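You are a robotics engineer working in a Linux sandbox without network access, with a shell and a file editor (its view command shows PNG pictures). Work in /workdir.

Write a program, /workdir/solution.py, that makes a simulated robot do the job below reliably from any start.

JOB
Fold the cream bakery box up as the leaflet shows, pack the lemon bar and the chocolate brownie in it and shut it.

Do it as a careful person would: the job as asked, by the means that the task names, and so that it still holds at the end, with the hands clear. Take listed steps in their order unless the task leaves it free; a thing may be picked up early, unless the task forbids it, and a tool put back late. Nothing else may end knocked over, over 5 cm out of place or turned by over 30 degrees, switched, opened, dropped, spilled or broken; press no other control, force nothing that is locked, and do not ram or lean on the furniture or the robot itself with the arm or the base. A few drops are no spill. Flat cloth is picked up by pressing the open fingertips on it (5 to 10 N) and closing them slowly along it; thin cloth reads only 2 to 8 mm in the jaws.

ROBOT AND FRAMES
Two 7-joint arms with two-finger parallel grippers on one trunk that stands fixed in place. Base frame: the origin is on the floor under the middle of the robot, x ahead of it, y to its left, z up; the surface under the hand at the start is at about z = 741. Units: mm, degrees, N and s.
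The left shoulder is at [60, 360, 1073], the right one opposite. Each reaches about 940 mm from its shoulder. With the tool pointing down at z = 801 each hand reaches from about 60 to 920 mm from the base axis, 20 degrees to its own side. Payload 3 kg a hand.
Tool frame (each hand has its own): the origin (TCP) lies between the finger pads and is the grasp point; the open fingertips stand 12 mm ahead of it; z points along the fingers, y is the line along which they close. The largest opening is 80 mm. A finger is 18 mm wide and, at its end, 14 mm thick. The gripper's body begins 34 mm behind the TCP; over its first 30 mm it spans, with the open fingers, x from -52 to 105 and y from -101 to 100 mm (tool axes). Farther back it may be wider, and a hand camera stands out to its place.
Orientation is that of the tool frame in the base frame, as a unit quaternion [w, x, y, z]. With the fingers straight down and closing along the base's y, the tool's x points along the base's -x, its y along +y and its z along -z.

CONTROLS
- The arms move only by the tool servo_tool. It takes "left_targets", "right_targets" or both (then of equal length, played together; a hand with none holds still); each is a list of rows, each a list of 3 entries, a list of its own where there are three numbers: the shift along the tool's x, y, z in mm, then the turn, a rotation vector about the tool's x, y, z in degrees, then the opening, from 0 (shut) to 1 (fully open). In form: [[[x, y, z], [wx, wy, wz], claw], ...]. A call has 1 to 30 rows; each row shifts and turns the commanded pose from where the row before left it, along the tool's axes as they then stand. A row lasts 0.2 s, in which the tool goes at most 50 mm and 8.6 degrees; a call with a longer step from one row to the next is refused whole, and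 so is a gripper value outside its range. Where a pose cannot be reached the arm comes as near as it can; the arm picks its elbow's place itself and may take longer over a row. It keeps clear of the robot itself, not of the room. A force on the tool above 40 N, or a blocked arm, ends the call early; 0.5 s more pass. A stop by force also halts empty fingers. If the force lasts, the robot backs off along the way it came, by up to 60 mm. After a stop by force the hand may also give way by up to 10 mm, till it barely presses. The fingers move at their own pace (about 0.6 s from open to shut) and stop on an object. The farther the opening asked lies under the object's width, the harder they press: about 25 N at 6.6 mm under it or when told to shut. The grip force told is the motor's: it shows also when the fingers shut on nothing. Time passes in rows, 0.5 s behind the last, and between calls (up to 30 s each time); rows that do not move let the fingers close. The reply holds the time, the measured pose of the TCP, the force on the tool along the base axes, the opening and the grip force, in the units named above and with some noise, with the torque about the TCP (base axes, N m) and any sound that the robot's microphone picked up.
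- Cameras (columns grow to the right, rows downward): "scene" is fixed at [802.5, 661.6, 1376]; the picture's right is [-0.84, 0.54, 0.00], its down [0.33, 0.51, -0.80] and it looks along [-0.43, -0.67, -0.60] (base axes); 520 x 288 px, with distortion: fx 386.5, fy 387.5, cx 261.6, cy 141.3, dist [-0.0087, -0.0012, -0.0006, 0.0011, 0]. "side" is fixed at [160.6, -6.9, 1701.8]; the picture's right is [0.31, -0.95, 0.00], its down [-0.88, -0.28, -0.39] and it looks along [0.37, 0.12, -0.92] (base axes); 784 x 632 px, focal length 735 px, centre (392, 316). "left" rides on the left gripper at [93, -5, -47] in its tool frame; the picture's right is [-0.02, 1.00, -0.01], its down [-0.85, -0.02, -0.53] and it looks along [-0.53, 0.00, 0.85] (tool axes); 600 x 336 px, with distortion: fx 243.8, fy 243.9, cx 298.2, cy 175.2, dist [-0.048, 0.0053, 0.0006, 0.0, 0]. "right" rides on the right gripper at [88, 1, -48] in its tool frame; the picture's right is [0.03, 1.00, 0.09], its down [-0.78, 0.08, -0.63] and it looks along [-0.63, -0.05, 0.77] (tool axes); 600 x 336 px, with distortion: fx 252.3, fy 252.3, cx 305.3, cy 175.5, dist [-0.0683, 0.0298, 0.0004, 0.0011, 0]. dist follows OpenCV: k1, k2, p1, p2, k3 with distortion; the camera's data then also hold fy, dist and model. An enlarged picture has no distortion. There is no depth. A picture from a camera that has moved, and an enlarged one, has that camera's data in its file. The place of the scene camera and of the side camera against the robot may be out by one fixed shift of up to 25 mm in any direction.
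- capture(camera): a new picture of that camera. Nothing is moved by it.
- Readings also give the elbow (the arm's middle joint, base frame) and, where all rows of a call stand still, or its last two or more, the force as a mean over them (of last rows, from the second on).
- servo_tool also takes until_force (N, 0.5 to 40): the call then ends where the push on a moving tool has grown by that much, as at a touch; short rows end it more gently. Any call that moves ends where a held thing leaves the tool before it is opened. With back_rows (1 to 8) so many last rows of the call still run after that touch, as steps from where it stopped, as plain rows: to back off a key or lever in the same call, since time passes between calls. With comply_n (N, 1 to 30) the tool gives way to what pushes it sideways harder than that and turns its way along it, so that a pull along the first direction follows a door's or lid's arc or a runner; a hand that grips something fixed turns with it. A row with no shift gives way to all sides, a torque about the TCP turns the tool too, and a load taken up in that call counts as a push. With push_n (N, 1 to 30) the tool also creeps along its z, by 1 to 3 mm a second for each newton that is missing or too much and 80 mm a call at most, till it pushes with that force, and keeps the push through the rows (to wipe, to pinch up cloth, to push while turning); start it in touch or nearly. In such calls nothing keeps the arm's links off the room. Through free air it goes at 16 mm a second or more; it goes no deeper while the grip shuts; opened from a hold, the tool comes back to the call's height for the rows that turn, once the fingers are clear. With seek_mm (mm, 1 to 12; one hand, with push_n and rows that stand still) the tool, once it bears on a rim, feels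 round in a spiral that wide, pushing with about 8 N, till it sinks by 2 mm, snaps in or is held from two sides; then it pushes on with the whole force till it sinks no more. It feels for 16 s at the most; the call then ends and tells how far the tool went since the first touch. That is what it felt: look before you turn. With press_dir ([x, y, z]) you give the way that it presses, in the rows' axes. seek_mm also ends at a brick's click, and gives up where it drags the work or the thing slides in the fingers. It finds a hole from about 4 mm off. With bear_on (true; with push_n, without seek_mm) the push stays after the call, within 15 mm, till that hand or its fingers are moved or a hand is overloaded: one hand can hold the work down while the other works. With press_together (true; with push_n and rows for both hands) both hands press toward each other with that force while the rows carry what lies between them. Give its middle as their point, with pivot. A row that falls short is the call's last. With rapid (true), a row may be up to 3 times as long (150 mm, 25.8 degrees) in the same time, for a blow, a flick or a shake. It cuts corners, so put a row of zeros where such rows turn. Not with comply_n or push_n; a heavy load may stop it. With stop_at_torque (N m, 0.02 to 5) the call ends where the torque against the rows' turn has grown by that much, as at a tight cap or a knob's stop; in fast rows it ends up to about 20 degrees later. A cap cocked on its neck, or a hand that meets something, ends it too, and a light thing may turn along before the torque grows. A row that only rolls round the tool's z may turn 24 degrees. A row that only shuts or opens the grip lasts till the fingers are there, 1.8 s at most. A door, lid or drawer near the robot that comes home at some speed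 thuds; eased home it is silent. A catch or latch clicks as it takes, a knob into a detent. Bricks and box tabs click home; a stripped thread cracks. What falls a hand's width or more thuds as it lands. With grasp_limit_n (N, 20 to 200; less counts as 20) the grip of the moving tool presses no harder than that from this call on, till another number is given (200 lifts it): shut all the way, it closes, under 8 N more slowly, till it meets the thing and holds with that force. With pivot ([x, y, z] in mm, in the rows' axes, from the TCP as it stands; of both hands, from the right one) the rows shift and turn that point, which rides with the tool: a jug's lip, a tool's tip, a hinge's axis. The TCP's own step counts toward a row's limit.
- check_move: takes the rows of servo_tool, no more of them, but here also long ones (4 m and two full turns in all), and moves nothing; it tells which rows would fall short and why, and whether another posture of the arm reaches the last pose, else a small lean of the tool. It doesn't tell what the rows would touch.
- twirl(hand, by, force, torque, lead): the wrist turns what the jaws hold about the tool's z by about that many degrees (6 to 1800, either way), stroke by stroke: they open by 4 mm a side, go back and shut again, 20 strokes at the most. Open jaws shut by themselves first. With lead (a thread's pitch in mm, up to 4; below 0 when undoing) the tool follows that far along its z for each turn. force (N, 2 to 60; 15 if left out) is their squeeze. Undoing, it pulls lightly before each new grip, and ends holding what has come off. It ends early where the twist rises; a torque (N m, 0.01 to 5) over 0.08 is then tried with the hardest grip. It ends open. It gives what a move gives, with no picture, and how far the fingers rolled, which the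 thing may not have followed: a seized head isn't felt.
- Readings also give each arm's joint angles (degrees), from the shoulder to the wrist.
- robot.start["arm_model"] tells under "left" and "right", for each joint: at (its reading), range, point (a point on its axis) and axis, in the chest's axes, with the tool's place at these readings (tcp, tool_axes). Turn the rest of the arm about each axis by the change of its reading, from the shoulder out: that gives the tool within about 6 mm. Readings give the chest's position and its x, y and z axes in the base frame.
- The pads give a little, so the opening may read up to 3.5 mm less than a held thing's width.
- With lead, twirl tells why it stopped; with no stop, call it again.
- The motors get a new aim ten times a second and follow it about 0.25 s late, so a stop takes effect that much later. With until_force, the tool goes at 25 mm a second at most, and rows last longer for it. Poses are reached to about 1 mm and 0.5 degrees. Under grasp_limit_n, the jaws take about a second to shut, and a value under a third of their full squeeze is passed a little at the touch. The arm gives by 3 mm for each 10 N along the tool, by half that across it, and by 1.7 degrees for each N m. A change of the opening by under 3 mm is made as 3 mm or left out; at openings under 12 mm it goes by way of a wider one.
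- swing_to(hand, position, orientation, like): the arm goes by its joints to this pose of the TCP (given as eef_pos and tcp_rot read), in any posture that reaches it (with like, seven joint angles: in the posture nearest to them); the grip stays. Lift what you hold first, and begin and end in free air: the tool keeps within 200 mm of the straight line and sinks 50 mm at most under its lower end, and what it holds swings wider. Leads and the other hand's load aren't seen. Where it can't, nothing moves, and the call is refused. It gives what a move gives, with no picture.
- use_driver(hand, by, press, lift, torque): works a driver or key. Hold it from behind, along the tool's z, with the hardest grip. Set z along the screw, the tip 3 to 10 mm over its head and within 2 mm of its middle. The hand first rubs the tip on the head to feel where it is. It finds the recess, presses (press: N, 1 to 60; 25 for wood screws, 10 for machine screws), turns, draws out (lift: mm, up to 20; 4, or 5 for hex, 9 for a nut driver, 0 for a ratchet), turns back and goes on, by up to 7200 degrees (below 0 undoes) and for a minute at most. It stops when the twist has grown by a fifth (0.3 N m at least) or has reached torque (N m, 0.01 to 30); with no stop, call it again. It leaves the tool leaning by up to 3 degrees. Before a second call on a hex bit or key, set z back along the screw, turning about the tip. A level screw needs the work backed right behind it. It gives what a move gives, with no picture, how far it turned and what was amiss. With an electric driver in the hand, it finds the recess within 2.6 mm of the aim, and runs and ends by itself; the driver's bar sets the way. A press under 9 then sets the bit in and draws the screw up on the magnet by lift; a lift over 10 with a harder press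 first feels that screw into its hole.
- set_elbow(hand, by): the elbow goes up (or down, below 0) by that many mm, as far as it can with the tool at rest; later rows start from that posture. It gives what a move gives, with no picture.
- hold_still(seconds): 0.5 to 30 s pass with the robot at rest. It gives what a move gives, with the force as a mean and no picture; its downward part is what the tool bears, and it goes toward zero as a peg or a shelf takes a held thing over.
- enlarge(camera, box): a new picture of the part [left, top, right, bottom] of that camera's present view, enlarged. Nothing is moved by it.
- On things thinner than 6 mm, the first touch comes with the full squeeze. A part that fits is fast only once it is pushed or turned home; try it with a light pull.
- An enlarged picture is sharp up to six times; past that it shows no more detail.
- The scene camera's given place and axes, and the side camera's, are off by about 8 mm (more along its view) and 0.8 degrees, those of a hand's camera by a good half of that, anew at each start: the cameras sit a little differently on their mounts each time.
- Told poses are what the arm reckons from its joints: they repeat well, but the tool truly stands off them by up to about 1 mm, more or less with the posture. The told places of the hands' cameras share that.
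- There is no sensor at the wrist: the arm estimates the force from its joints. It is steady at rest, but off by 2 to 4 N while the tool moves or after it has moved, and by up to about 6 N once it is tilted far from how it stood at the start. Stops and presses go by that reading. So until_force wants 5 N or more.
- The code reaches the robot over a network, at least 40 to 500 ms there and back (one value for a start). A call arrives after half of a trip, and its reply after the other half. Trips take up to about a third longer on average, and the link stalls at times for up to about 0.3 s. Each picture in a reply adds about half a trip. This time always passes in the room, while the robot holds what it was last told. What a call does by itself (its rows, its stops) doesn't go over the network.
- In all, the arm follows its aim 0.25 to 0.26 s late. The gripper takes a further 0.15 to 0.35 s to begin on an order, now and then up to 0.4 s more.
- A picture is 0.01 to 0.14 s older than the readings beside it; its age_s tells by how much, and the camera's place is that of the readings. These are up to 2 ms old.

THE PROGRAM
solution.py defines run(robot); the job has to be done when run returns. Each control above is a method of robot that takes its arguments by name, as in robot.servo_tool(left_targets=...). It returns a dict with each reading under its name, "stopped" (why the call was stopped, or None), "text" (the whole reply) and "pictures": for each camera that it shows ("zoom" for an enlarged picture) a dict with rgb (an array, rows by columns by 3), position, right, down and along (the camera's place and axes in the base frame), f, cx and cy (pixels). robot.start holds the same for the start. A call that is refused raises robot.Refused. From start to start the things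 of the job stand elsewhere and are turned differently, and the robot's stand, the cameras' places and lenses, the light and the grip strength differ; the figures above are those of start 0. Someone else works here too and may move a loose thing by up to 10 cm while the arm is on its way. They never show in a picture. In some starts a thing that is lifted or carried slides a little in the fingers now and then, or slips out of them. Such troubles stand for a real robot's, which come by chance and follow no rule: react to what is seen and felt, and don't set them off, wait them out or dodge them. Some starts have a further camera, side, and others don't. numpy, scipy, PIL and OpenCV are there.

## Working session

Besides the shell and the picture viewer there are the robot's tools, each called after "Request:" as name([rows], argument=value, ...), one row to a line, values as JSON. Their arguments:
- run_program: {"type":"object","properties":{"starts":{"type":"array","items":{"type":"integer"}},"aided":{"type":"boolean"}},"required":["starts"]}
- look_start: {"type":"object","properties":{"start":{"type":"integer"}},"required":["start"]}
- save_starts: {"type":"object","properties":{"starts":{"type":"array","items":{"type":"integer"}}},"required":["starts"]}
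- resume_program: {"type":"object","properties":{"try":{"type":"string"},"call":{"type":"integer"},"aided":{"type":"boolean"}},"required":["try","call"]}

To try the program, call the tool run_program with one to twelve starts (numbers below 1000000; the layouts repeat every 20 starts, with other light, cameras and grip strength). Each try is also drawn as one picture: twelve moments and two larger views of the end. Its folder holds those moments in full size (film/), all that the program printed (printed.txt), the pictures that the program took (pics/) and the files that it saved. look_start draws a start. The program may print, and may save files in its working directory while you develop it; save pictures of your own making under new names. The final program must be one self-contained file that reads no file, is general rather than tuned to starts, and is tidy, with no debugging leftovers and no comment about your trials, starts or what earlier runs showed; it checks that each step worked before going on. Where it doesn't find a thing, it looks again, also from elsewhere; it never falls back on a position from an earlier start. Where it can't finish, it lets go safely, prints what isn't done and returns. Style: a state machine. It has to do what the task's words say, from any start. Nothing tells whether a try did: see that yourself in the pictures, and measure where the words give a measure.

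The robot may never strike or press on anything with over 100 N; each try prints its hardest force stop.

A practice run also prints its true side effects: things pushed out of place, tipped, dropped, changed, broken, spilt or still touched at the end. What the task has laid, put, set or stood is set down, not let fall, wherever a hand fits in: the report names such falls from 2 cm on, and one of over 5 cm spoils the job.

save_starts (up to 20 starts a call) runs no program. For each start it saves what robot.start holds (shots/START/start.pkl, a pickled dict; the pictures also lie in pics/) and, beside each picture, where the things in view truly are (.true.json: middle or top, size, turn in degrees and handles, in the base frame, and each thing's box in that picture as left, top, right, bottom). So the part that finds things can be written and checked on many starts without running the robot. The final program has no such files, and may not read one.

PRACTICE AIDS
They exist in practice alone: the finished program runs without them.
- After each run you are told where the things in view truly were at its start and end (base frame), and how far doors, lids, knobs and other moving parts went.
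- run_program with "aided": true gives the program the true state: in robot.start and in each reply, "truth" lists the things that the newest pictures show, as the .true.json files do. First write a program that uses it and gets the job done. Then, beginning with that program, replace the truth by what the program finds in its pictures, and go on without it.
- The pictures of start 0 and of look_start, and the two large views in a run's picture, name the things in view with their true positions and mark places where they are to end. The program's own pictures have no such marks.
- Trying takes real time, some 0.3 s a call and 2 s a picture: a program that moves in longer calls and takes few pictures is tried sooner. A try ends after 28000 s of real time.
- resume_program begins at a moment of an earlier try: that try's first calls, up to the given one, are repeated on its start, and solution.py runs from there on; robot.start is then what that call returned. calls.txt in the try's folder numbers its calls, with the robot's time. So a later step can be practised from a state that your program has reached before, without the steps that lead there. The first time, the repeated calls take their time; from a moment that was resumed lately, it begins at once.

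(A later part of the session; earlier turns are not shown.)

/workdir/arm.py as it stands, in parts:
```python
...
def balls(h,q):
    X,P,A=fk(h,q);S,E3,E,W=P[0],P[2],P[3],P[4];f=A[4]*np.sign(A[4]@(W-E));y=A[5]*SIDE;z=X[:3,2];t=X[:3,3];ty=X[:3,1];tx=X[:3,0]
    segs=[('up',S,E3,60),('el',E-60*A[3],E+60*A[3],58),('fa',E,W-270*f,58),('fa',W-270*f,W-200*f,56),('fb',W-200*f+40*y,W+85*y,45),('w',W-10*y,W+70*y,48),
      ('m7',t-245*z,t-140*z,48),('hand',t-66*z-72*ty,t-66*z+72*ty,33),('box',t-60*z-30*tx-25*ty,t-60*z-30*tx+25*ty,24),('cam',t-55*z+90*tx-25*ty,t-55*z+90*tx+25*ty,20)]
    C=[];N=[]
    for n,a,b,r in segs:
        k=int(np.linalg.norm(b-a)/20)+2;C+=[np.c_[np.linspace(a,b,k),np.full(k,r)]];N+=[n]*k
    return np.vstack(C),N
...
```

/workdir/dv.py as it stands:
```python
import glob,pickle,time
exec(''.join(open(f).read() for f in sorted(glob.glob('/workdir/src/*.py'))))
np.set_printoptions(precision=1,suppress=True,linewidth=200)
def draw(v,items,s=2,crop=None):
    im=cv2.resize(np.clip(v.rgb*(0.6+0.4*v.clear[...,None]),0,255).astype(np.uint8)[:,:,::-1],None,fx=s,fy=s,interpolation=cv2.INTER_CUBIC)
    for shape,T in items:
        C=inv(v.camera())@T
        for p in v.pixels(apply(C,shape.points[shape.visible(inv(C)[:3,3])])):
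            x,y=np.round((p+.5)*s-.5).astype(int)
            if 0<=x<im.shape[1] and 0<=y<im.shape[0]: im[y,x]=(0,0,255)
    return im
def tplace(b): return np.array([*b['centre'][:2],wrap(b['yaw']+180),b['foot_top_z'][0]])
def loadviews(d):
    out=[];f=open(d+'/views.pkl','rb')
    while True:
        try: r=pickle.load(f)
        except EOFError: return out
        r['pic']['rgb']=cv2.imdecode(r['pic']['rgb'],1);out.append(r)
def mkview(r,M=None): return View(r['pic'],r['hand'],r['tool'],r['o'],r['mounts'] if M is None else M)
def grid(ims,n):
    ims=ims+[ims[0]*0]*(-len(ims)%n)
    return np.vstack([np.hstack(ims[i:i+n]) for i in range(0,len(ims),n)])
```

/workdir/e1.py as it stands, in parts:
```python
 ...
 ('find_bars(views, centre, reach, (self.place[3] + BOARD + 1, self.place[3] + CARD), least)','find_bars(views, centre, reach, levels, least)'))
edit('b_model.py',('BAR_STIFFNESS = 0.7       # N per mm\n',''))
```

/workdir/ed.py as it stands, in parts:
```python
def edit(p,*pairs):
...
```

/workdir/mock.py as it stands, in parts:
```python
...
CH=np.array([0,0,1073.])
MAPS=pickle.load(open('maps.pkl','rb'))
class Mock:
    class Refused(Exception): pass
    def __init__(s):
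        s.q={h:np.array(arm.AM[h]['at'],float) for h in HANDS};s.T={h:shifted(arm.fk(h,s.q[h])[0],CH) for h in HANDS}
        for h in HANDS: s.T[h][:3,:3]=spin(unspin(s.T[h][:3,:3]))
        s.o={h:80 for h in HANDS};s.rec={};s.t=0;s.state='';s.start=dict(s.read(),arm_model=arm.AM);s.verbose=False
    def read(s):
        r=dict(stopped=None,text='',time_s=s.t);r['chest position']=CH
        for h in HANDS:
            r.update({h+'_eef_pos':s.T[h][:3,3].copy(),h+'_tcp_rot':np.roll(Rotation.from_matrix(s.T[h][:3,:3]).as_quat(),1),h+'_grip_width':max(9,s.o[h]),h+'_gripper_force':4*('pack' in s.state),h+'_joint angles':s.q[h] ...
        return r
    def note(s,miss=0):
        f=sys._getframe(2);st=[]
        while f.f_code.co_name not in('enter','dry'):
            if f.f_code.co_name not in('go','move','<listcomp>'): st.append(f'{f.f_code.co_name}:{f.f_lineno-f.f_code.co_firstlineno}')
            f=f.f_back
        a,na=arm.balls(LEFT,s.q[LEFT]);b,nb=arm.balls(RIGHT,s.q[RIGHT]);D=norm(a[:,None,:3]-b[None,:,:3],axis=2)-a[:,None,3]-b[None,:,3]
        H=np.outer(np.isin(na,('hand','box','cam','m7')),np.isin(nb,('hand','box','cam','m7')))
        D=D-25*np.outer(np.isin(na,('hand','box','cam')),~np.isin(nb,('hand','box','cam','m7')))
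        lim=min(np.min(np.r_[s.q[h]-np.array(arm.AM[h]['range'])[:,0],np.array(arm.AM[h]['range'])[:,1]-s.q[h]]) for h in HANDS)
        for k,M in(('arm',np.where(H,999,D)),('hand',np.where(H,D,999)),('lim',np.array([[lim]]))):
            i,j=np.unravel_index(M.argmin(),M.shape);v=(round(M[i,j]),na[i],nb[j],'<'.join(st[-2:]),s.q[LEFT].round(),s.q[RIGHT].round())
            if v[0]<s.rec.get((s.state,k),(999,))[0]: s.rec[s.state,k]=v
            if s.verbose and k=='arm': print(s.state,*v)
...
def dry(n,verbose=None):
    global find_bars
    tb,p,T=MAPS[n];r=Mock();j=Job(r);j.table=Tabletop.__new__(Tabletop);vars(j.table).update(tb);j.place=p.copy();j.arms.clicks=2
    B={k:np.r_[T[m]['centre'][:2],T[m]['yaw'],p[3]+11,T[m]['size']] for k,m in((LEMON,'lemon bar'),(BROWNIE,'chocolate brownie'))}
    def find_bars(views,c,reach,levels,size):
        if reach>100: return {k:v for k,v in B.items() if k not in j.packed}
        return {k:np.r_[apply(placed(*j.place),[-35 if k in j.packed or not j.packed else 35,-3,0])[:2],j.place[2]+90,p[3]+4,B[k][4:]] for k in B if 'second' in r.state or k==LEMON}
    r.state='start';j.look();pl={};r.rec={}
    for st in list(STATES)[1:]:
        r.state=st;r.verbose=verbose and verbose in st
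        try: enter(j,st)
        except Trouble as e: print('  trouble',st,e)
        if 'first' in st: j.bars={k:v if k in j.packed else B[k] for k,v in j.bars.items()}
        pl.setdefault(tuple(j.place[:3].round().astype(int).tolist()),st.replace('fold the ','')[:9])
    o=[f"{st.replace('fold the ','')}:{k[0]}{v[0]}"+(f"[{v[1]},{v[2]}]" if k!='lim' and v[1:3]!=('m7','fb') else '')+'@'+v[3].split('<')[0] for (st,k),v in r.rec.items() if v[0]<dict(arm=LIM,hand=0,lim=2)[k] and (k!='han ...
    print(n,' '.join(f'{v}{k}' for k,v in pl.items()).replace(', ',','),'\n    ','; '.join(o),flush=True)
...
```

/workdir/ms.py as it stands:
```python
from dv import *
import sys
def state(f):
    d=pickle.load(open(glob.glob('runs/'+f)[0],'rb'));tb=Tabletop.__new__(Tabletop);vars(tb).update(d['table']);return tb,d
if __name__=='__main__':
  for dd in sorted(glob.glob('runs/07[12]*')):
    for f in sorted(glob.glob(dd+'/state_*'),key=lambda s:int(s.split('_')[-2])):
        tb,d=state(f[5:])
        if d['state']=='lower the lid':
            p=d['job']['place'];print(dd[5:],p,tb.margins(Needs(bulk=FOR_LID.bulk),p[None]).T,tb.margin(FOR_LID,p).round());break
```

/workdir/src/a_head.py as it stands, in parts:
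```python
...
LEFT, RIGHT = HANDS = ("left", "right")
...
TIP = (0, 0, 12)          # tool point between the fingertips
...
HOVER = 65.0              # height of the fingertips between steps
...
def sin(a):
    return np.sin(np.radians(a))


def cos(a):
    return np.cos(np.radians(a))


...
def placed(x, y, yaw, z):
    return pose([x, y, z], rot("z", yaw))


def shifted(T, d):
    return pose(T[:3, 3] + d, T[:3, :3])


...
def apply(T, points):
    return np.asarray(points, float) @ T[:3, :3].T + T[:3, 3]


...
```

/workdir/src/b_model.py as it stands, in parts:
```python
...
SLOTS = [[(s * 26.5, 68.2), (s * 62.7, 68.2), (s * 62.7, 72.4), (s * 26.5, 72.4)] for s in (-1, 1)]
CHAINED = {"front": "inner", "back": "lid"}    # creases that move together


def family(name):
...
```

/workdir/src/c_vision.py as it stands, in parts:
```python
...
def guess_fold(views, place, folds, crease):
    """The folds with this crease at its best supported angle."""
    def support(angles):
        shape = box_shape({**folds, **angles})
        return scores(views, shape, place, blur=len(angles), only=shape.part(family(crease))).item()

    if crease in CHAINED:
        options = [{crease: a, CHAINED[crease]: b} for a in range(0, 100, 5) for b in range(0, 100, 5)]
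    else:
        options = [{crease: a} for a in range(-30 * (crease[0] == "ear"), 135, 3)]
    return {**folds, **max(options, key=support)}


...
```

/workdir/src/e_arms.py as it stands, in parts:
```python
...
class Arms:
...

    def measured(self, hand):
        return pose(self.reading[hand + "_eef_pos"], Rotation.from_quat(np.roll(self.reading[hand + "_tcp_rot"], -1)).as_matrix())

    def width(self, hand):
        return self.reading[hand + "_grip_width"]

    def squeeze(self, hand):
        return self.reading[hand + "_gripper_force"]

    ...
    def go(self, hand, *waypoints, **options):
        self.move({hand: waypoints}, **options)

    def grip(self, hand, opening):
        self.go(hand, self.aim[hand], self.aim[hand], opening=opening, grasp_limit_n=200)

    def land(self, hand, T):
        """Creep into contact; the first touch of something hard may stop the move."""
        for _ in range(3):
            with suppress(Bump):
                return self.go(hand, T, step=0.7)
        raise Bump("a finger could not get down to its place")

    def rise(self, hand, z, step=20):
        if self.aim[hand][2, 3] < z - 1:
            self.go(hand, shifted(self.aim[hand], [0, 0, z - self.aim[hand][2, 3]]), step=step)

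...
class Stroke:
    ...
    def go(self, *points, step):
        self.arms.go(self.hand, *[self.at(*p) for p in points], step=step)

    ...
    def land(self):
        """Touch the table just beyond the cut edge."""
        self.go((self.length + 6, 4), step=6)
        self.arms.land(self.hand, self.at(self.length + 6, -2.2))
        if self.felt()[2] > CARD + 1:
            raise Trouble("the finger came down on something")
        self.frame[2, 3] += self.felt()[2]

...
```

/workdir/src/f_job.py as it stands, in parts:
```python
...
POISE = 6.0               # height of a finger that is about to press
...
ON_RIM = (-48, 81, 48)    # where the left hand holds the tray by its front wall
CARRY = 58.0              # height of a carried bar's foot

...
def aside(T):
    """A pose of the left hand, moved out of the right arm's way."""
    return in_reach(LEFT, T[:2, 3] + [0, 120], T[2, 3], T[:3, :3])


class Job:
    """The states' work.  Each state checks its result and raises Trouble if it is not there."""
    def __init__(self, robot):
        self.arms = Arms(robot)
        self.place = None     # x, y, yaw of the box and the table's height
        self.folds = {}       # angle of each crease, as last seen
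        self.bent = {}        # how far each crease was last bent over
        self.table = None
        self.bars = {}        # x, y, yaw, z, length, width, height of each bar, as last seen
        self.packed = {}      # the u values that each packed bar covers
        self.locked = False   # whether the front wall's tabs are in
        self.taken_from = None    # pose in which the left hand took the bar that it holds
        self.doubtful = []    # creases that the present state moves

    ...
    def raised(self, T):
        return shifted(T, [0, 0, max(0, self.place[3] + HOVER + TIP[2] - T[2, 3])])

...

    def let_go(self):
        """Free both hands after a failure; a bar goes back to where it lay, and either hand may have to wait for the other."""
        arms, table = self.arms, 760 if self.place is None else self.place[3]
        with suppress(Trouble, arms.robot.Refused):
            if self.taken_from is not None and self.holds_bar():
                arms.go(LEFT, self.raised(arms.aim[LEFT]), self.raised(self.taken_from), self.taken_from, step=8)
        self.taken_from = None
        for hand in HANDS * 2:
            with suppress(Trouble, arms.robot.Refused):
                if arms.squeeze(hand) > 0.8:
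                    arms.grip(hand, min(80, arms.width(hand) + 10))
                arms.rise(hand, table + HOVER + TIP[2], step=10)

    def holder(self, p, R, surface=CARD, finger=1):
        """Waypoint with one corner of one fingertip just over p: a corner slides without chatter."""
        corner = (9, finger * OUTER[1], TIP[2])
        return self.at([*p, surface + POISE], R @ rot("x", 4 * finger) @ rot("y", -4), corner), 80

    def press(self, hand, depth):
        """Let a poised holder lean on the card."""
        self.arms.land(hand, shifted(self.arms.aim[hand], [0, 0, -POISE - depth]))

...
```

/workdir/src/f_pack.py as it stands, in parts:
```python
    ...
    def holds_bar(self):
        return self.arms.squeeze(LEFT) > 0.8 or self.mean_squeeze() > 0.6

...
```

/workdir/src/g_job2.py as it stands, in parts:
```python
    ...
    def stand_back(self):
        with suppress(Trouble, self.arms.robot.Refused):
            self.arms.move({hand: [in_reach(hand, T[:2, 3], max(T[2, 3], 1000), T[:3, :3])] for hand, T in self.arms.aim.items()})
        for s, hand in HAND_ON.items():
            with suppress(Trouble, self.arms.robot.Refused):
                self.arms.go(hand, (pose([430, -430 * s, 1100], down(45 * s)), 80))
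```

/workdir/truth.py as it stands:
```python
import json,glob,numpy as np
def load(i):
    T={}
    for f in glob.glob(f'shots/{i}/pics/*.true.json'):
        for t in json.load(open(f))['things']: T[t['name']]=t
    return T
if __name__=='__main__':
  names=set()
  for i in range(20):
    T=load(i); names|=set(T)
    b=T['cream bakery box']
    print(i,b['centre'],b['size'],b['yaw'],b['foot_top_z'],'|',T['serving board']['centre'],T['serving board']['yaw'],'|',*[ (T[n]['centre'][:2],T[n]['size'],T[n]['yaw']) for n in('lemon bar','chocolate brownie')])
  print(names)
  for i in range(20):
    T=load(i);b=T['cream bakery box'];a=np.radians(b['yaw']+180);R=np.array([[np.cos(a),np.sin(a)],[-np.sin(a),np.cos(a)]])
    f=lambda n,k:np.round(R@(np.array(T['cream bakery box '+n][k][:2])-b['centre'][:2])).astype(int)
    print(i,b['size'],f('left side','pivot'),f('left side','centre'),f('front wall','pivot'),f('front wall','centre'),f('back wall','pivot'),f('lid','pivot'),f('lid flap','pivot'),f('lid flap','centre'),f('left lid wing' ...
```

```bash
cd /workdir && time python3 mock.py; cat arm.py; cat t10.py; cat shots/5/pics/*scene*.true.json | python3 -c "
import json,sys
for t in json.load(sys.stdin)['things']:
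    if 'cream bakery box ' not in t['name']: print(t)"
```

```text
1 near side(523,-58,-21) flap(571,-76,-27) 
     near wing:a17@look:2; far wing:a14@look:2
0 near side(476,-64,-36) near wing(548,2,-24) pack the (518,-4,-42) 
     
2 near side(473,-30,-27) near wing(557,6,-24) pack the (545,-12,-45) 
     
3 near side(440,-160,-30) near wing(572,-52,-27) pack the (476,-88,-30) 
     
4 near side(609,-156,-27) near wing(711,-24,-30) pack the (639,-60,-54) 
     flap:a15@fold:11
5 near side(441,-196,-34) near wing(543,-136,-36) flap(567,-124,-27) pack the (453,-142,-27) 
     flap:a12@fold:11; raise the lid:a17@raise_lid:13
6 near side(494,-193,-33) near wing(566,-97,-27) 
     far wing:a16@look:2
7 near side(419,-73,-13) near wing(563,77,-39) pack the (521,53,-60) 
     
8 near side(587,-161,-30) near wing(629,-89,-45) 
     flap:a15@fold:11
11 near side(455,-281,-39) near wing(533,-155,-33) flap(545,-149,-24) pack the (443,-173,-24) 
     near back ear:a11@look:2; far wing:a14@look:2; flap:a-2@fold:11; raise the lid:a13@raise_lid:13
12 near side(541,-128,-21) far front(529,-158,-30) near wing(583,-80,-30) 
     
13 near side(456,-108,-36) near wing(534,-18,-21) pack the (468,-96,-30) 
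     
14 near side(496,-219,-51) near wing(646,-147,-51) pack the (574,-141,-30) 
     
15 near side(444,-104,-24) near wing(534,-14,-21) pack the (516,-92,-45) 
     
18 near side(599,-189,-33) near wing(653,-159,-45) pack the (599,-111,-42) 
     
19 near side(458,-143,-27) near wing(566,-35,-27) pack the (536,-53,-39) 
     
import numpy as np,pickle
from scipy.spatial.transform import Rotation as Rot
AM=pickle.load(open('/workdir/shots/0/start.pkl','rb'))['arm_model']
def rot(ax,a): return Rot.from_euler(ax,a,degrees=True).as_matrix()
DOWN=np.diag([-1.,1,-1])
def pose(p,R=np.eye(3)):
    T=np.eye(4);T[:3,:3]=R;T[:3,3]=p;return T
def rodr(a,t):
    K=np.array([[0,-a[2],a[1]],[a[2],0,-a[0]],[-a[1],a[0],0]]);return np.eye(3)+np.sin(t)*K+(1-np.cos(t))*K@K
def fk(h,q):
    m=AM[h];T=np.eye(4);P=[];A=[]
    for p,a,d in zip(np.array(m['point']),np.array(m['axis']),np.radians(np.array(q)-m['at'])):
        P.append(T[:3,:3]@p+T[:3,3]);A.append(T[:3,:3]@a)
        R=rodr(a/np.linalg.norm(a),d);T=T@pose(p-R@p,R)
    return T@pose(m['tcp'],np.array(m['tool_axes']).T),np.array(P),np.array(A)
def ik(h,T,j3,q0=None):
    "T in chest frame"
    sg=1 if h=='left' else -1
    d=T[:2,3]-[60,360*sg];b=-sg*np.degrees(np.arctan2(d[1],d[0]))
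    yaw=np.degrees(np.arctan2(-T[1,0],-T[0,0]));j7=(b+sg*yaw+225)%360-225
    q=np.array([b-j3*0.8,25,j3,125,-j3*0.7,30,j7]) if q0 is None else np.array(q0,float)
    q[2]=j3;free=[0,1,3,4,5,6];lo,hi=np.array(AM[h]['range']).T
    for i in range(40):
        X,P,A=fk(h,q)
        e=np.r_[(T-X)[:3,3]/300,Rot.from_matrix(T[:3,:3]@X[:3,:3].T).as_rotvec()]
        if np.abs(e).max()<1e-3: return q
        J=np.r_[np.cross(A,X[:3,3]-P).T/300,A.T][:,free]
        dq=np.degrees(np.linalg.solve(J.T@J+1e-4*np.eye(6),J.T@e));q[free]+=dq/max(1,np.abs(dq).max()/20);q=np.clip(q,lo,hi)
def balls(h,q):
    X,P,A=fk(h,q);S,E3,E,W=P[0],P[2],P[3],P[4];f=A[4]*np.sign(A[4]@(W-E));y=A[5]*SIDE;z=X[:3,2];t=X[:3,3];ty=X[:3,1];tx=X[:3,0]
    segs=[('up',S,E3,60),('el',E-60*A[3],E+60*A[3],58),('fa',E,W-270*f,58),('fa',W-270*f,W-200*f,56),('fb',W-200*f+40*y,W+85*y,45),('w',W-10*y,W+70*y,48),
      ('m7',t-245*z,t-140*z,48),('hand',t-66*z-72*ty,t-66*z+72*ty,33),('box',t-60*z-30*tx-25*ty,t-60*z-30*tx+25*ty,24),('cam',t-55*z+90*tx-25*ty,t-55*z+90*tx+25*ty,20)]
    C=[];N=[]
    for n,a,b,r in segs:
        k=int(np.linalg.norm(b-a)/20)+2;C+=[np.c_[np.linspace(a,b,k),np.full(k,r)]];N+=[n]*k
    return np.vstack(C),N
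SIDE=1
def gap(ql,qr,hands=False):
    a,na=balls('left',ql);b,nb=balls('right',qr)
    D=np.linalg.norm(a[:,None,:3]-b[None,:,:3],axis=2)-a[:,None,3]-b[None,:,3]
    H=('hand','box','cam')
    if not hands: D[np.ix_(np.isin(na,H),np.isin(nb,H))]=999
    i,j=np.unravel_index(D.argmin(),D.shape);return round(D[i,j]),na[i],nb[j]
def follow(h,q,T,n=12):
    "min-norm tracking to T (chest frame)"
    q=np.array(q,float);A0=fk(h,q)[0];rv=Rot.from_matrix(A0[:3,:3].T@T[:3,:3]).as_rotvec()
    for s in np.linspace(0,1,n+1)[1:]:
        G=pose(A0[:3,3]+s*(T-A0)[:3,3],A0[:3,:3]@Rot.from_rotvec(s*rv).as_matrix())
        for i in range(3):
            X,P,A=fk(h,q);e=np.r_[(G-X)[:3,3]/300,Rot.from_matrix(G[:3,:3]@X[:3,:3].T).as_rotvec()]
            J=np.r_[np.cross(A,X[:3,3]-P).T/300,A.T];q+=np.degrees(J.T@np.linalg.solve(J@J.T+1e-5*np.eye(6),e))
    return q
from dv import *
import sys
ims=[]
for d in sys.argv[1:]:
  for dd in sorted(glob.glob('runs/'+d+'*')):
    R=loadviews(dd);M=R[8]['mounts'];vs=[mkview(r,M) for r in R[:8]];p=R[8]['place']
    tb=Tabletop(vs,p)
    col=np.dstack([np.nan_to_num(tb.blend(vs,p[3],lambda s,c,k=k:np.exp(s[...,k])-20)) for k in (2,1,0)]).clip(0,255).astype(np.uint8)
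    r=tb.outlines(vs,p[3]);m=col.copy();m[tb.clearance<0]//=2;m[r]=(0,0,255);m[abs(tb.support(tb.cells))<3]=(0,255,0)
    c,rr=tb.index(tb.bars_at).astype(int);cv2.circle(m,(int(c),int(rr)),3,(255,255,0),-1)
    ims+=[cv2.resize(x[::-1,::-1].copy(),None,fx=1.5,fy=1.5) for x in(col,m)]
cv2.imwrite('o.png',grid(ims,2 if len(ims)<5 else 4))
{'name': 'cream bakery box', 'centre': [442.0, -194.0, 747.0], 'size': [163.0, 153.0, 3.0], 'yaw': 146.0, 'tilt': 0, 'foot_top_z': [746.0, 749.0], 'box': [219, 150, 277, 185]}
{'name': 'lemon bar', 'centre': [543.0, 98.0, 770.0], 'size': [100.0, 48.0, 29.0], 'yaw': 2.0, 'tilt': 0, 'foot_top_z': [756.0, 785.0], 'box': [199, 107, 228, 126]}
{'name': 'chocolate brownie', 'centre': [447.0, 92.0, 770.0], 'size': [100.0, 48.0, 29.0], 'yaw': 99.0, 'tilt': 0, 'foot_top_z': [756.0, 785.0], 'box': [180, 116, 209, 136]}
{'name': 'serving board', 'centre': [501.0, 83.0, 751.0], 'size': [150.0, 201.0, 10.0], 'yaw': -85.0, 'tilt': 0, 'foot_top_z': [746.0, 756.0], 'box': [174, 108, 241, 146]}
{'name': 'bakery box leaflet', 'centre': [780.0, -269.0, 878.0], 'size': [420.0, 193.0, 265.0], 'yaw': -96.0, 'tilt': 0, 'foot_top_z': [746.0, 1011.0], 'box': [273, 65, 407, 175]}
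real	0m59.341s
user	1m46.425s
sys	0m6.198s
```

```bash
cd /workdir && grep -n "BOARD_RADIUS\|splayed\|squash, enough" src/*.py | cut -c1-140; python3 - <<'EOF'
import pickle,glob
from truth import load
L={}
for s in range(20):
    T=load(s)
    if 'bakery box leaflet' in T: L[s]=T['bakery box leaflet']
for f in glob.glob('runs/0[5-9]*/state_*.pkl'):
    s=int(f.split('start')[1].split('/')[0])%20
    if s in L: continue
    d=pickle.load(open(f,'rb'))
    if 'bakery box leaflet' in d['truth']: L[s]=d['truth']['bakery box leaflet']
pickle.dump(L,open('leaf.pkl','wb'))
for s in sorted(L): print(s,L[s]['centre'],L[s]['size'],L[s]['yaw'])
EOF
```

```text
src/d_plan.py:8:BOARD_RADIUS = 150.0
src/d_plan.py:142:            margins.append(np.maximum(self.room(foot), BOARD_RADIUS - norm(foot - self.bars_at, axis=1)))
src/f_job.py:148:        splayed = not self.locked and max(self.angle(("side", s)) for s in HAND_ON) > 40
src/f_job.py:149:        spots = {LEFT: ON_RIM if self.locked else (-32 * splayed, 100 if flat else 45, CARD), RIGHT: (32 * splayed, -112, C
src/f_pack.py:86:        for squash, enough in ((3.3, 1.5), (4.4, 0.9), (6.0, 0.9)):
0 [842.0, 15.0, 874.0] [420.0, 193.0, 265.0] -96.0
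1 [890.0, -21.0, 880.0] [420.0, 193.0, 265.0] -78.0
2 [836.0, -90.0, 874.0] [420.0, 193.0, 265.0] -77.0
3 [806.0, -132.0, 870.0] [420.0, 193.0, 265.0] -93.0
4 [1011.0, -178.0, 865.0] [420.0, 193.0, 265.0] -73.0
5 [780.0, -269.0, 878.0] [420.0, 193.0, 265.0] -96.0
6 [885.0, -186.0, 875.0] [420.0, 193.0, 265.0] -96.0
7 [804.0, -114.0, 871.0] [420.0, 193.0, 265.0] -107.0
8 [984.0, -75.0, 875.0] [420.0, 193.0, 265.0] -92.0
9 [840.0, -198.0, 882.0] [420.0, 193.0, 265.0] -80.0
11 [778.0, -271.0, 873.0] [420.0, 193.0, 265.0] -84.0
13 [787.0, -66.0, 877.0] [420.0, 193.0, 265.0] -82.0
15 [775.0, 23.0, 864.0] [420.0, 193.0, 265.0] -80.0
17 [818.0, -135.0, 875.0] [420.0, 193.0, 265.0] -86.0
18 [957.0, -220.0, 882.0] [420.0, 193.0, 265.0] -91.0
19 [812.0, -7.0, 875.0] [420.0, 193.0, 265.0] -72.0
```

```bash
cd /workdir && python3 - <<'EOF'
s=open('mock.py').read()
s=s.replace("class Mock:","""LEAF=pickle.load(open('leaf.pkl','rb'))
def leafgap(n,a):
    if n not in LEAF: return np.full((len(a),1),999.)
    L=LEAF[n];q=apply(inv(placed(*L['centre'][:2],L['yaw']+90,MAPS[n][1][3])),a[:,:3])+[96.5,0,0]
    s=q[:,0]*sin(27)+q[:,2]*cos(27);d=q[:,0]*cos(27)-q[:,2]*sin(27)
    out=np.hypot(np.maximum(0,abs(s-148.5)-148.5),np.maximum(0,abs(q[:,1])-210))
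    return (np.where(out>0,np.hypot(out,d),-d)-a[:,3])[:,None]
class Mock:""")
s=s.replace("('lim',np.array([[lim]]))):","('lim',np.array([[lim]])),('Leaf',np.minimum(leafgap(s.n,a).min(),leafgap(s.n,b)).T)):")
s=s.replace("r=Mock();j=Job(r)","r=Mock();r.n=n;j=Job(r)").replace("hand=0,lim=2)","hand=0,lim=2,Leaf=20)")
open('mock.py','w').write(s)
EOF
python3 mock.py
```

```text
1 near side(523,-58,-21) flap(571,-76,-27) 
     near wing:a17@look:2; far wing:a14@look:2
0 near side(476,-64,-36) near wing(548,2,-24) pack the (518,-4,-42) 
     
2 near side(473,-30,-27) near wing(557,6,-24) pack the (545,-12,-45) 
     
3 near side(440,-160,-30) near wing(572,-52,-27) pack the (476,-88,-30) 
     
4 near side(609,-156,-27) near wing(711,-24,-30) pack the (639,-60,-54) 
     flap:a15@fold:11
5 near side(441,-196,-34) near wing(543,-136,-36) flap(567,-124,-27) pack the (453,-142,-27) 
     flap:a12@fold:11; raise the lid:a17@raise_lid:13
6 near side(494,-193,-33) near wing(566,-97,-27) 
     far wing:a16@look:2
7 near side(419,-73,-13) near wing(563,77,-39) pack the (521,53,-60) 
     
8 near side(587,-161,-30) near wing(629,-89,-45) 
     flap:a15@fold:11
11 near side(455,-281,-39) near wing(533,-155,-33) flap(545,-149,-24) pack the (443,-173,-24) 
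     near back ear:a11@look:2; far wing:a14@look:2; flap:a-2@fold:11; raise the lid:a13@raise_lid:13
12 near side(541,-128,-21) far front(529,-158,-30) near wing(583,-80,-30) 
     
13 near side(456,-108,-36) near wing(534,-18,-21) pack the (468,-96,-30) 
     
14 near side(496,-219,-51) near wing(646,-147,-51) pack the (574,-141,-30) 
     
15 near side(444,-104,-24) near wing(534,-14,-21) pack the (516,-92,-45) 
     
18 near side(599,-189,-33) near wing(653,-159,-45) pack the (599,-111,-42) 
     
19 near side(458,-143,-27) near wing(566,-35,-27) pack the (536,-53,-39) 
     
```

```bash
cd /workdir && sed -i 's/Leaf=20/Leaf=45/' mock.py && python3 mock.py 0 3 5 11 13 15 7 2 | sed -E 's/\[[a-z0-9]+,/[/g'; python3 ms.py | grep start60; grep -B3 -A3 "STOP.*force\|TROUBLE Bump" runs/072_start60/log.txt | cut -c1-260 | head -20
```

```text
3 near side(440,-160,-30) near wing(572,-52,-27) pack the (476,-88,-30) 
     
0 near side(476,-64,-36) near wing(548,2,-24) pack the (518,-4,-42) 
     
5 near side(441,-196,-34) near wing(543,-136,-36) flap(567,-124,-27) pack the (453,-142,-27) 
     flap:a12@fold:11; raise the lid:a17@raise_lid:13
11 near side(455,-281,-39) near wing(533,-155,-33) flap(545,-149,-24) pack the (443,-173,-24) 
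     near back ear:a11@look:2; far wing:a14@look:2; flap:a-2@fold:11; raise the lid:a13@raise_lid:13
13 near side(456,-108,-36) near wing(534,-18,-21) pack the (468,-96,-30) 
     
15 near side(444,-104,-24) near wing(534,-14,-21) pack the (516,-92,-45) 
     
7 near side(419,-73,-13) near wing(563,77,-39) pack the (521,53,-60) 
     
2 near side(473,-30,-27) near wing(557,6,-24) pack the (545,-12,-45) 
     
072_start60 [590.4 -86.2 -29.9 740.7] [[ 24.  -70.4 -20.  -21.6  15.2  72.8]] -70.0
486 servo lower_lid:21 L(-102,73,54) e(0.9,-0.0,7.7) F(-6,0,16) w79.2/80.0/0.1 R(135,-274,18) e(-0.5,-0.7,-0.1) F(-2,1,0) w25.8/26.0/0.0 
487 servo lower_lid:22 L(-102,73,54) e(1.1,0.1,7.7) F(-5,0,16) w79.5/80.0/0.1 R(135,-156,126) e(-0.1,-0.1,0.4) F(2,1,0) w25.8/26.0/0.0 e++=91 e-+=91 e+-=87 ba=64 li=9 lem=561,-72,757,60,0 cho=620,-107,757,-120,0
488 servo lower_lid:22 L(-102,73,54) e(1.2,0.1,7.7) F(-5,1,16) w79.5/80.0/0.2 R(135,-32,115) e(-0.2,-0.2,0.3) F(0,-0,1) w25.8/26.0/0.0 e+-=90 e--=90 li=30 box=593,-86,-30t0 lem=562,-72,757,60,0
489 servo lower_lid:23 L(-102,73,54) e(1.3,-0.1,8.2) F(1,0,1) w79.8/80.0/0.1 R(134,5,118) e(-0.7,1.6,7.9) F(0,1,3) w25.8/26.0/0.0 e++=90 e-+=90 fr=89 li=36 box=593,-87,-30t0 !STOP stopped in row 16 (right hand): the force on the tool passed its limit at 40 N (
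# TROUBLE Bump('a hand met something') ['lower_lid', 'go', 'move'] [36.9, 30.8, -1.5, 124.4, 13.2, 17.3, -96.6] [-15.4, 50.4, 40.9, 87.4, -27.3, 60.7, -28.9]
490 servo rise:2<let_go:11 L(-101,73,76) e(0.5,0.3,-0.9) F(1,0,-1) w80.1/80.0/0.0 
491 swing set_posture:9<views_from:2 R(134,5,118) e(-0.1,-0.0,0.7) F(0,-1,1) w25.8/26.0/0.0 j-0,44,21,88,-8,57,-39 li=34 box=587,-89,-31t0 lem=556,-74,757,59,0 cho=614,-110,757,-121,0
492 swing set_posture:9<views_from:2 R(135,5,118) e(0.7,0.3,0.1) F(1,1,1) w25.8/26.0/0.0 j16,42,1,88,8,57,-48 e+-=89 li=36 box=585,-89,-31t0 lem=555,-74,757,59,0 cho=612,-111,757,-121,0
```

```bash
cd /workdir && grep -c "Leaf" mock.py; grep -n "Leaf" mock.py | cut -c1-250; cat > m3.py <<'EOF'
from mock import *
T=placed(593,-87,-30,740.7)
for h,q in ((RIGHT,[-15.4, 50.4, 40.9, 87.4, -27.3, 60.7, -28.9]),):
    b,nb=arm.balls(h,q);print(b[-1]);b[:,:3]+=CH;g=leafgap(0,b);print(g.min(),nb[g.argmin()])
EOF
python3 m3.py
```

```text
2
33:        for k,M in(('arm',np.where(H,999,D)),('hand',np.where(H,D,999)),('lim',np.array([[lim]])),('Leaf',np.minimum(leafgap(s.n,a).min(),leafgap(s.n,b)).T)):
68:    o=[f"{st.replace('fold the ','')}:{k[0]}{v[0]}"+(f"[{v[1]},{v[2]}]" if k!='lim' and v[1:3]!=('m7','fb') else '')+'@'+v[3].split('<')[0] for (st,k),v in r.rec.items() if v[0]<dict(arm=LIM,hand=0,lim=2,Leaf=45)[k] and (k!='hand' or 'look' in v[3
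[ 650.8 -219.8 -157.    20. ]
-6.085891867709112 hand
```

```bash
cd /workdir && sed -i 's/MAPS\[n\]\[1\]\[3\])),a\[:,:3\])/MAPS[n][1][3])),a[:,:3]+CH)/; s/Leaf=45/Leaf=22/' mock.py && python3 mock.py | sed -E 's/\[[a-z0-9]+,/[/g'
```

```text
1 near side(523,-58,-21) flap(571,-76,-27) 
     near wing:a17@look:2; far wing:a14@look:2
0 near side(476,-64,-36) near wing(548,2,-24) pack the (518,-4,-42) 
     
2 near side(473,-30,-27) near wing(557,6,-24) pack the (545,-12,-45) 
     
3 near side(440,-160,-30) near wing(572,-52,-27) pack the (476,-88,-30) 
     
4 near side(609,-156,-27) near wing(711,-24,-30) pack the (639,-60,-54) 
     flap:a15@fold:11
5 near side(441,-196,-34) near wing(543,-136,-36) flap(567,-124,-27) pack the (453,-142,-27) 
     flap:a12@fold:11; raise the lid:a17@raise_lid:13
6 near side(494,-193,-33) near wing(566,-97,-27) 
     far wing:a16@look:2
7 near side(419,-73,-13) near wing(563,77,-39) pack the (521,53,-60) 
     
8 near side(587,-161,-30) near wing(629,-89,-45) 
     flap:a15@fold:11
11 near side(455,-281,-39) near wing(533,-155,-33) flap(545,-149,-24) pack the (443,-173,-24) 
     near back ear:a11@look:2; far wing:a14@look:2; flap:a-2@fold:11; raise the lid:a13@raise_lid:13
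12 near side(541,-128,-21) far front(529,-158,-30) near wing(583,-80,-30) 
     
13 near side(456,-108,-36) near wing(534,-18,-21) pack the (468,-96,-30) 
     
14 near side(496,-219,-51) near wing(646,-147,-51) pack the (574,-141,-30) 
     
15 near side(444,-104,-24) near wing(534,-14,-21) pack the (516,-92,-45) 
     
18 near side(599,-189,-33) near wing(653,-159,-45) pack the (599,-111,-42) 
     
19 near side(458,-143,-27) near wing(566,-35,-27) pack the (536,-53,-39) 
     
```

```bash
cd /workdir && sed -n 5,11p mock.py | cut -c1-200; sed -n 66,70p mock.py | cut -c1-420; sed -i 's/Leaf=22/Leaf=60/' mock.py;  python3 mock.py 5 11 | sed -E 's/\[[a-z0-9]+,/[/g'
```

```text
MAPS=pickle.load(open('maps.pkl','rb'))
LEAF=pickle.load(open('leaf.pkl','rb'))
def leafgap(n,a):
    if n not in LEAF: return np.full((len(a),1),999.)
    L=LEAF[n];q=apply(inv(placed(*L['centre'][:2],L['yaw']+90,MAPS[n][1][3])),a[:,:3]+CH)+[96.5,0,0]
    s=q[:,0]*sin(27)+q[:,2]*cos(27);d=q[:,0]*cos(27)-q[:,2]*sin(27)
    out=np.hypot(np.maximum(0,abs(s-148.5)-148.5),np.maximum(0,abs(q[:,1])-210))
        if 'first' in st: j.bars={k:v if k in j.packed else B[k] for k,v in j.bars.items()}
        pl.setdefault(tuple(j.place[:3].round().astype(int).tolist()),st.replace('fold the ','')[:9])
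    o=[f"{st.replace('fold the ','')}:{k[0]}{v[0]}"+(f"[{v[1]},{v[2]}]" if k!='lim' and v[1:3]!=('m7','fb') else '')+'@'+v[3].split('<')[0] for (st,k),v in r.rec.items() if v[0]<dict(arm=LIM,hand=0,lim=2,Leaf=22)[k] and (k!='hand' or 'look' in v[3] or 'room' in v[3] or 'withd' in v[3] or 'appr' in v[3])]
    print(n,' '.join(f'{v}{k}' for k,v in pl.items()).replace(', ',','),'\n    ','; '.join(o),flush=True)
LIM=18
5 near side(441,-196,-34) near wing(543,-136,-36) flap(567,-124,-27) pack the (453,-142,-27) 
     far side:L40[hand]@fold:6; far front ear:L39[hand]@approach:8; far wing:L57[hand]@fold:6; flap:a12@fold:11; flap:L58[hand]@make_room:11; pack the first bar:L57[hand]@make_room:11; raise the lid:a17@raise_lid:13; lower the lid:L41[hand]@palms:1
11 near side(455,-281,-39) near wing(533,-155,-33) flap(545,-149,-24) pack the (443,-173,-24) 
     far front ear:L27[box]@approach:8; near back ear:a11@look:2; lock the front wall:L39[up]@land:3; far wing:a14@look:2; flap:a-2@fold:11; raise the lid:a13@raise_lid:13; lower the lid:L35[hand]@palms:1
```

```bash
cd /workdir && sed -i 's/Leaf=60/Leaf=22/' mock.py && cat > e3.py <<'EOF'
from ed import edit
edit('c_vision.py',
 ('''range(-30 * (crease[0] == "ear"), 135, 3)]''','''range(*LIMITS.get(crease[0], (0, 135)), 3)]'''))
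edit('b_model.py',
 ('''# creases that move together
''','''# creases that move together
LIMITS = {"side": (0, 100), "ear": (-30, 135)}    # angles at which these panels can come to rest
'''))
edit('f_job.py',
 (('    def let_go','    def holder'),'''    def let_go(self):
        """Free both hands after a failure.  A bar goes back to where it lay, and the hand that holds the box leaves last."""
        arms, table = self.arms, 760 if self.place is None else self.place[3]
        with arms.if_possible():
            if self.taken_from is not None and self.holds_bar():
                arms.go(LEFT, self.raised(arms.aim[LEFT]), self.raised(self.taken_from), self.taken_from, step=8)
        self.taken_from = None
        for hand in sorted(HANDS, key=lambda hand: hand == self.holding) * 2:
            with arms.if_possible():
                if arms.squeeze(hand) > 0.8:
                    arms.grip(hand, min(80, arms.width(hand) + 10))
                arms.rise(hand, table + TIP[2] + (OVER_LID if hand == RIGHT and "back" in self.bent else HOVER), step=10)
        with arms.if_possible():
            arms.go(LEFT, aside(arms.aim[LEFT]))

'''),
 ('''        self.arms.land(hand, shifted(self.arms.aim[hand], [0, 0, -POISE - depth]))''','''        self.holding = hand
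        self.arms.land(hand, shifted(self.arms.aim[hand], [0, 0, -POISE - depth]))'''),
 ('''        self.doubtful = []    # creases''','''        self.holding = None   # the hand that last held the box down
        self.doubtful = []    # creases'''),
 ('''CARRY = 58.0 ''','''OVER_LID = 200.0          # height that clears the standing lid
CARRY = 58.0 '''))
edit('e_arms.py',
 ('''    def measured(self, hand):''','''    def if_possible(self):
        return suppress(Trouble, self.robot.Refused)

    def measured(self, hand):'''))
edit('g_job2.py',('suppress(Trouble, self.arms.robot.Refused)','self.arms.if_possible()'))
EOF
python3 e3.py && ./mk.sh; python3 t8.py 072_start67 | head -8
```

```text
runs/072_start67
57 1.04 [-0.6  0.3 -0.4 -0.3] ('side', -1) [(90, 87)] 0.9
80 0.85 [ 0.2 -0.4 -0.4 -0.3] ('side', 1) [(87, 87)] 1.0
98 0.71 [ 0.1 -0.6  0.1 -0.3] ('ear', 1, 1) [(91, 86)] 1.1
118 0.74 [-0.2  0.2  0.  -0.3] ('ear', 1, -1) [(-32, 84)] 1.1
122 0.72 [-0.1  0.1  0.  -0.3] ('ear', 1, -1) [(-32, 84)] 1.1
142 0.72 [-0.3 -0.1 -0.1 -0.3] ('ear', 1, -1) [(-31, 89)] 1.1
146 0.71 [-0.3 -0.2 -0.2 -0.3] ('ear', 1, -1) [(-31, 89)] 1.1
```

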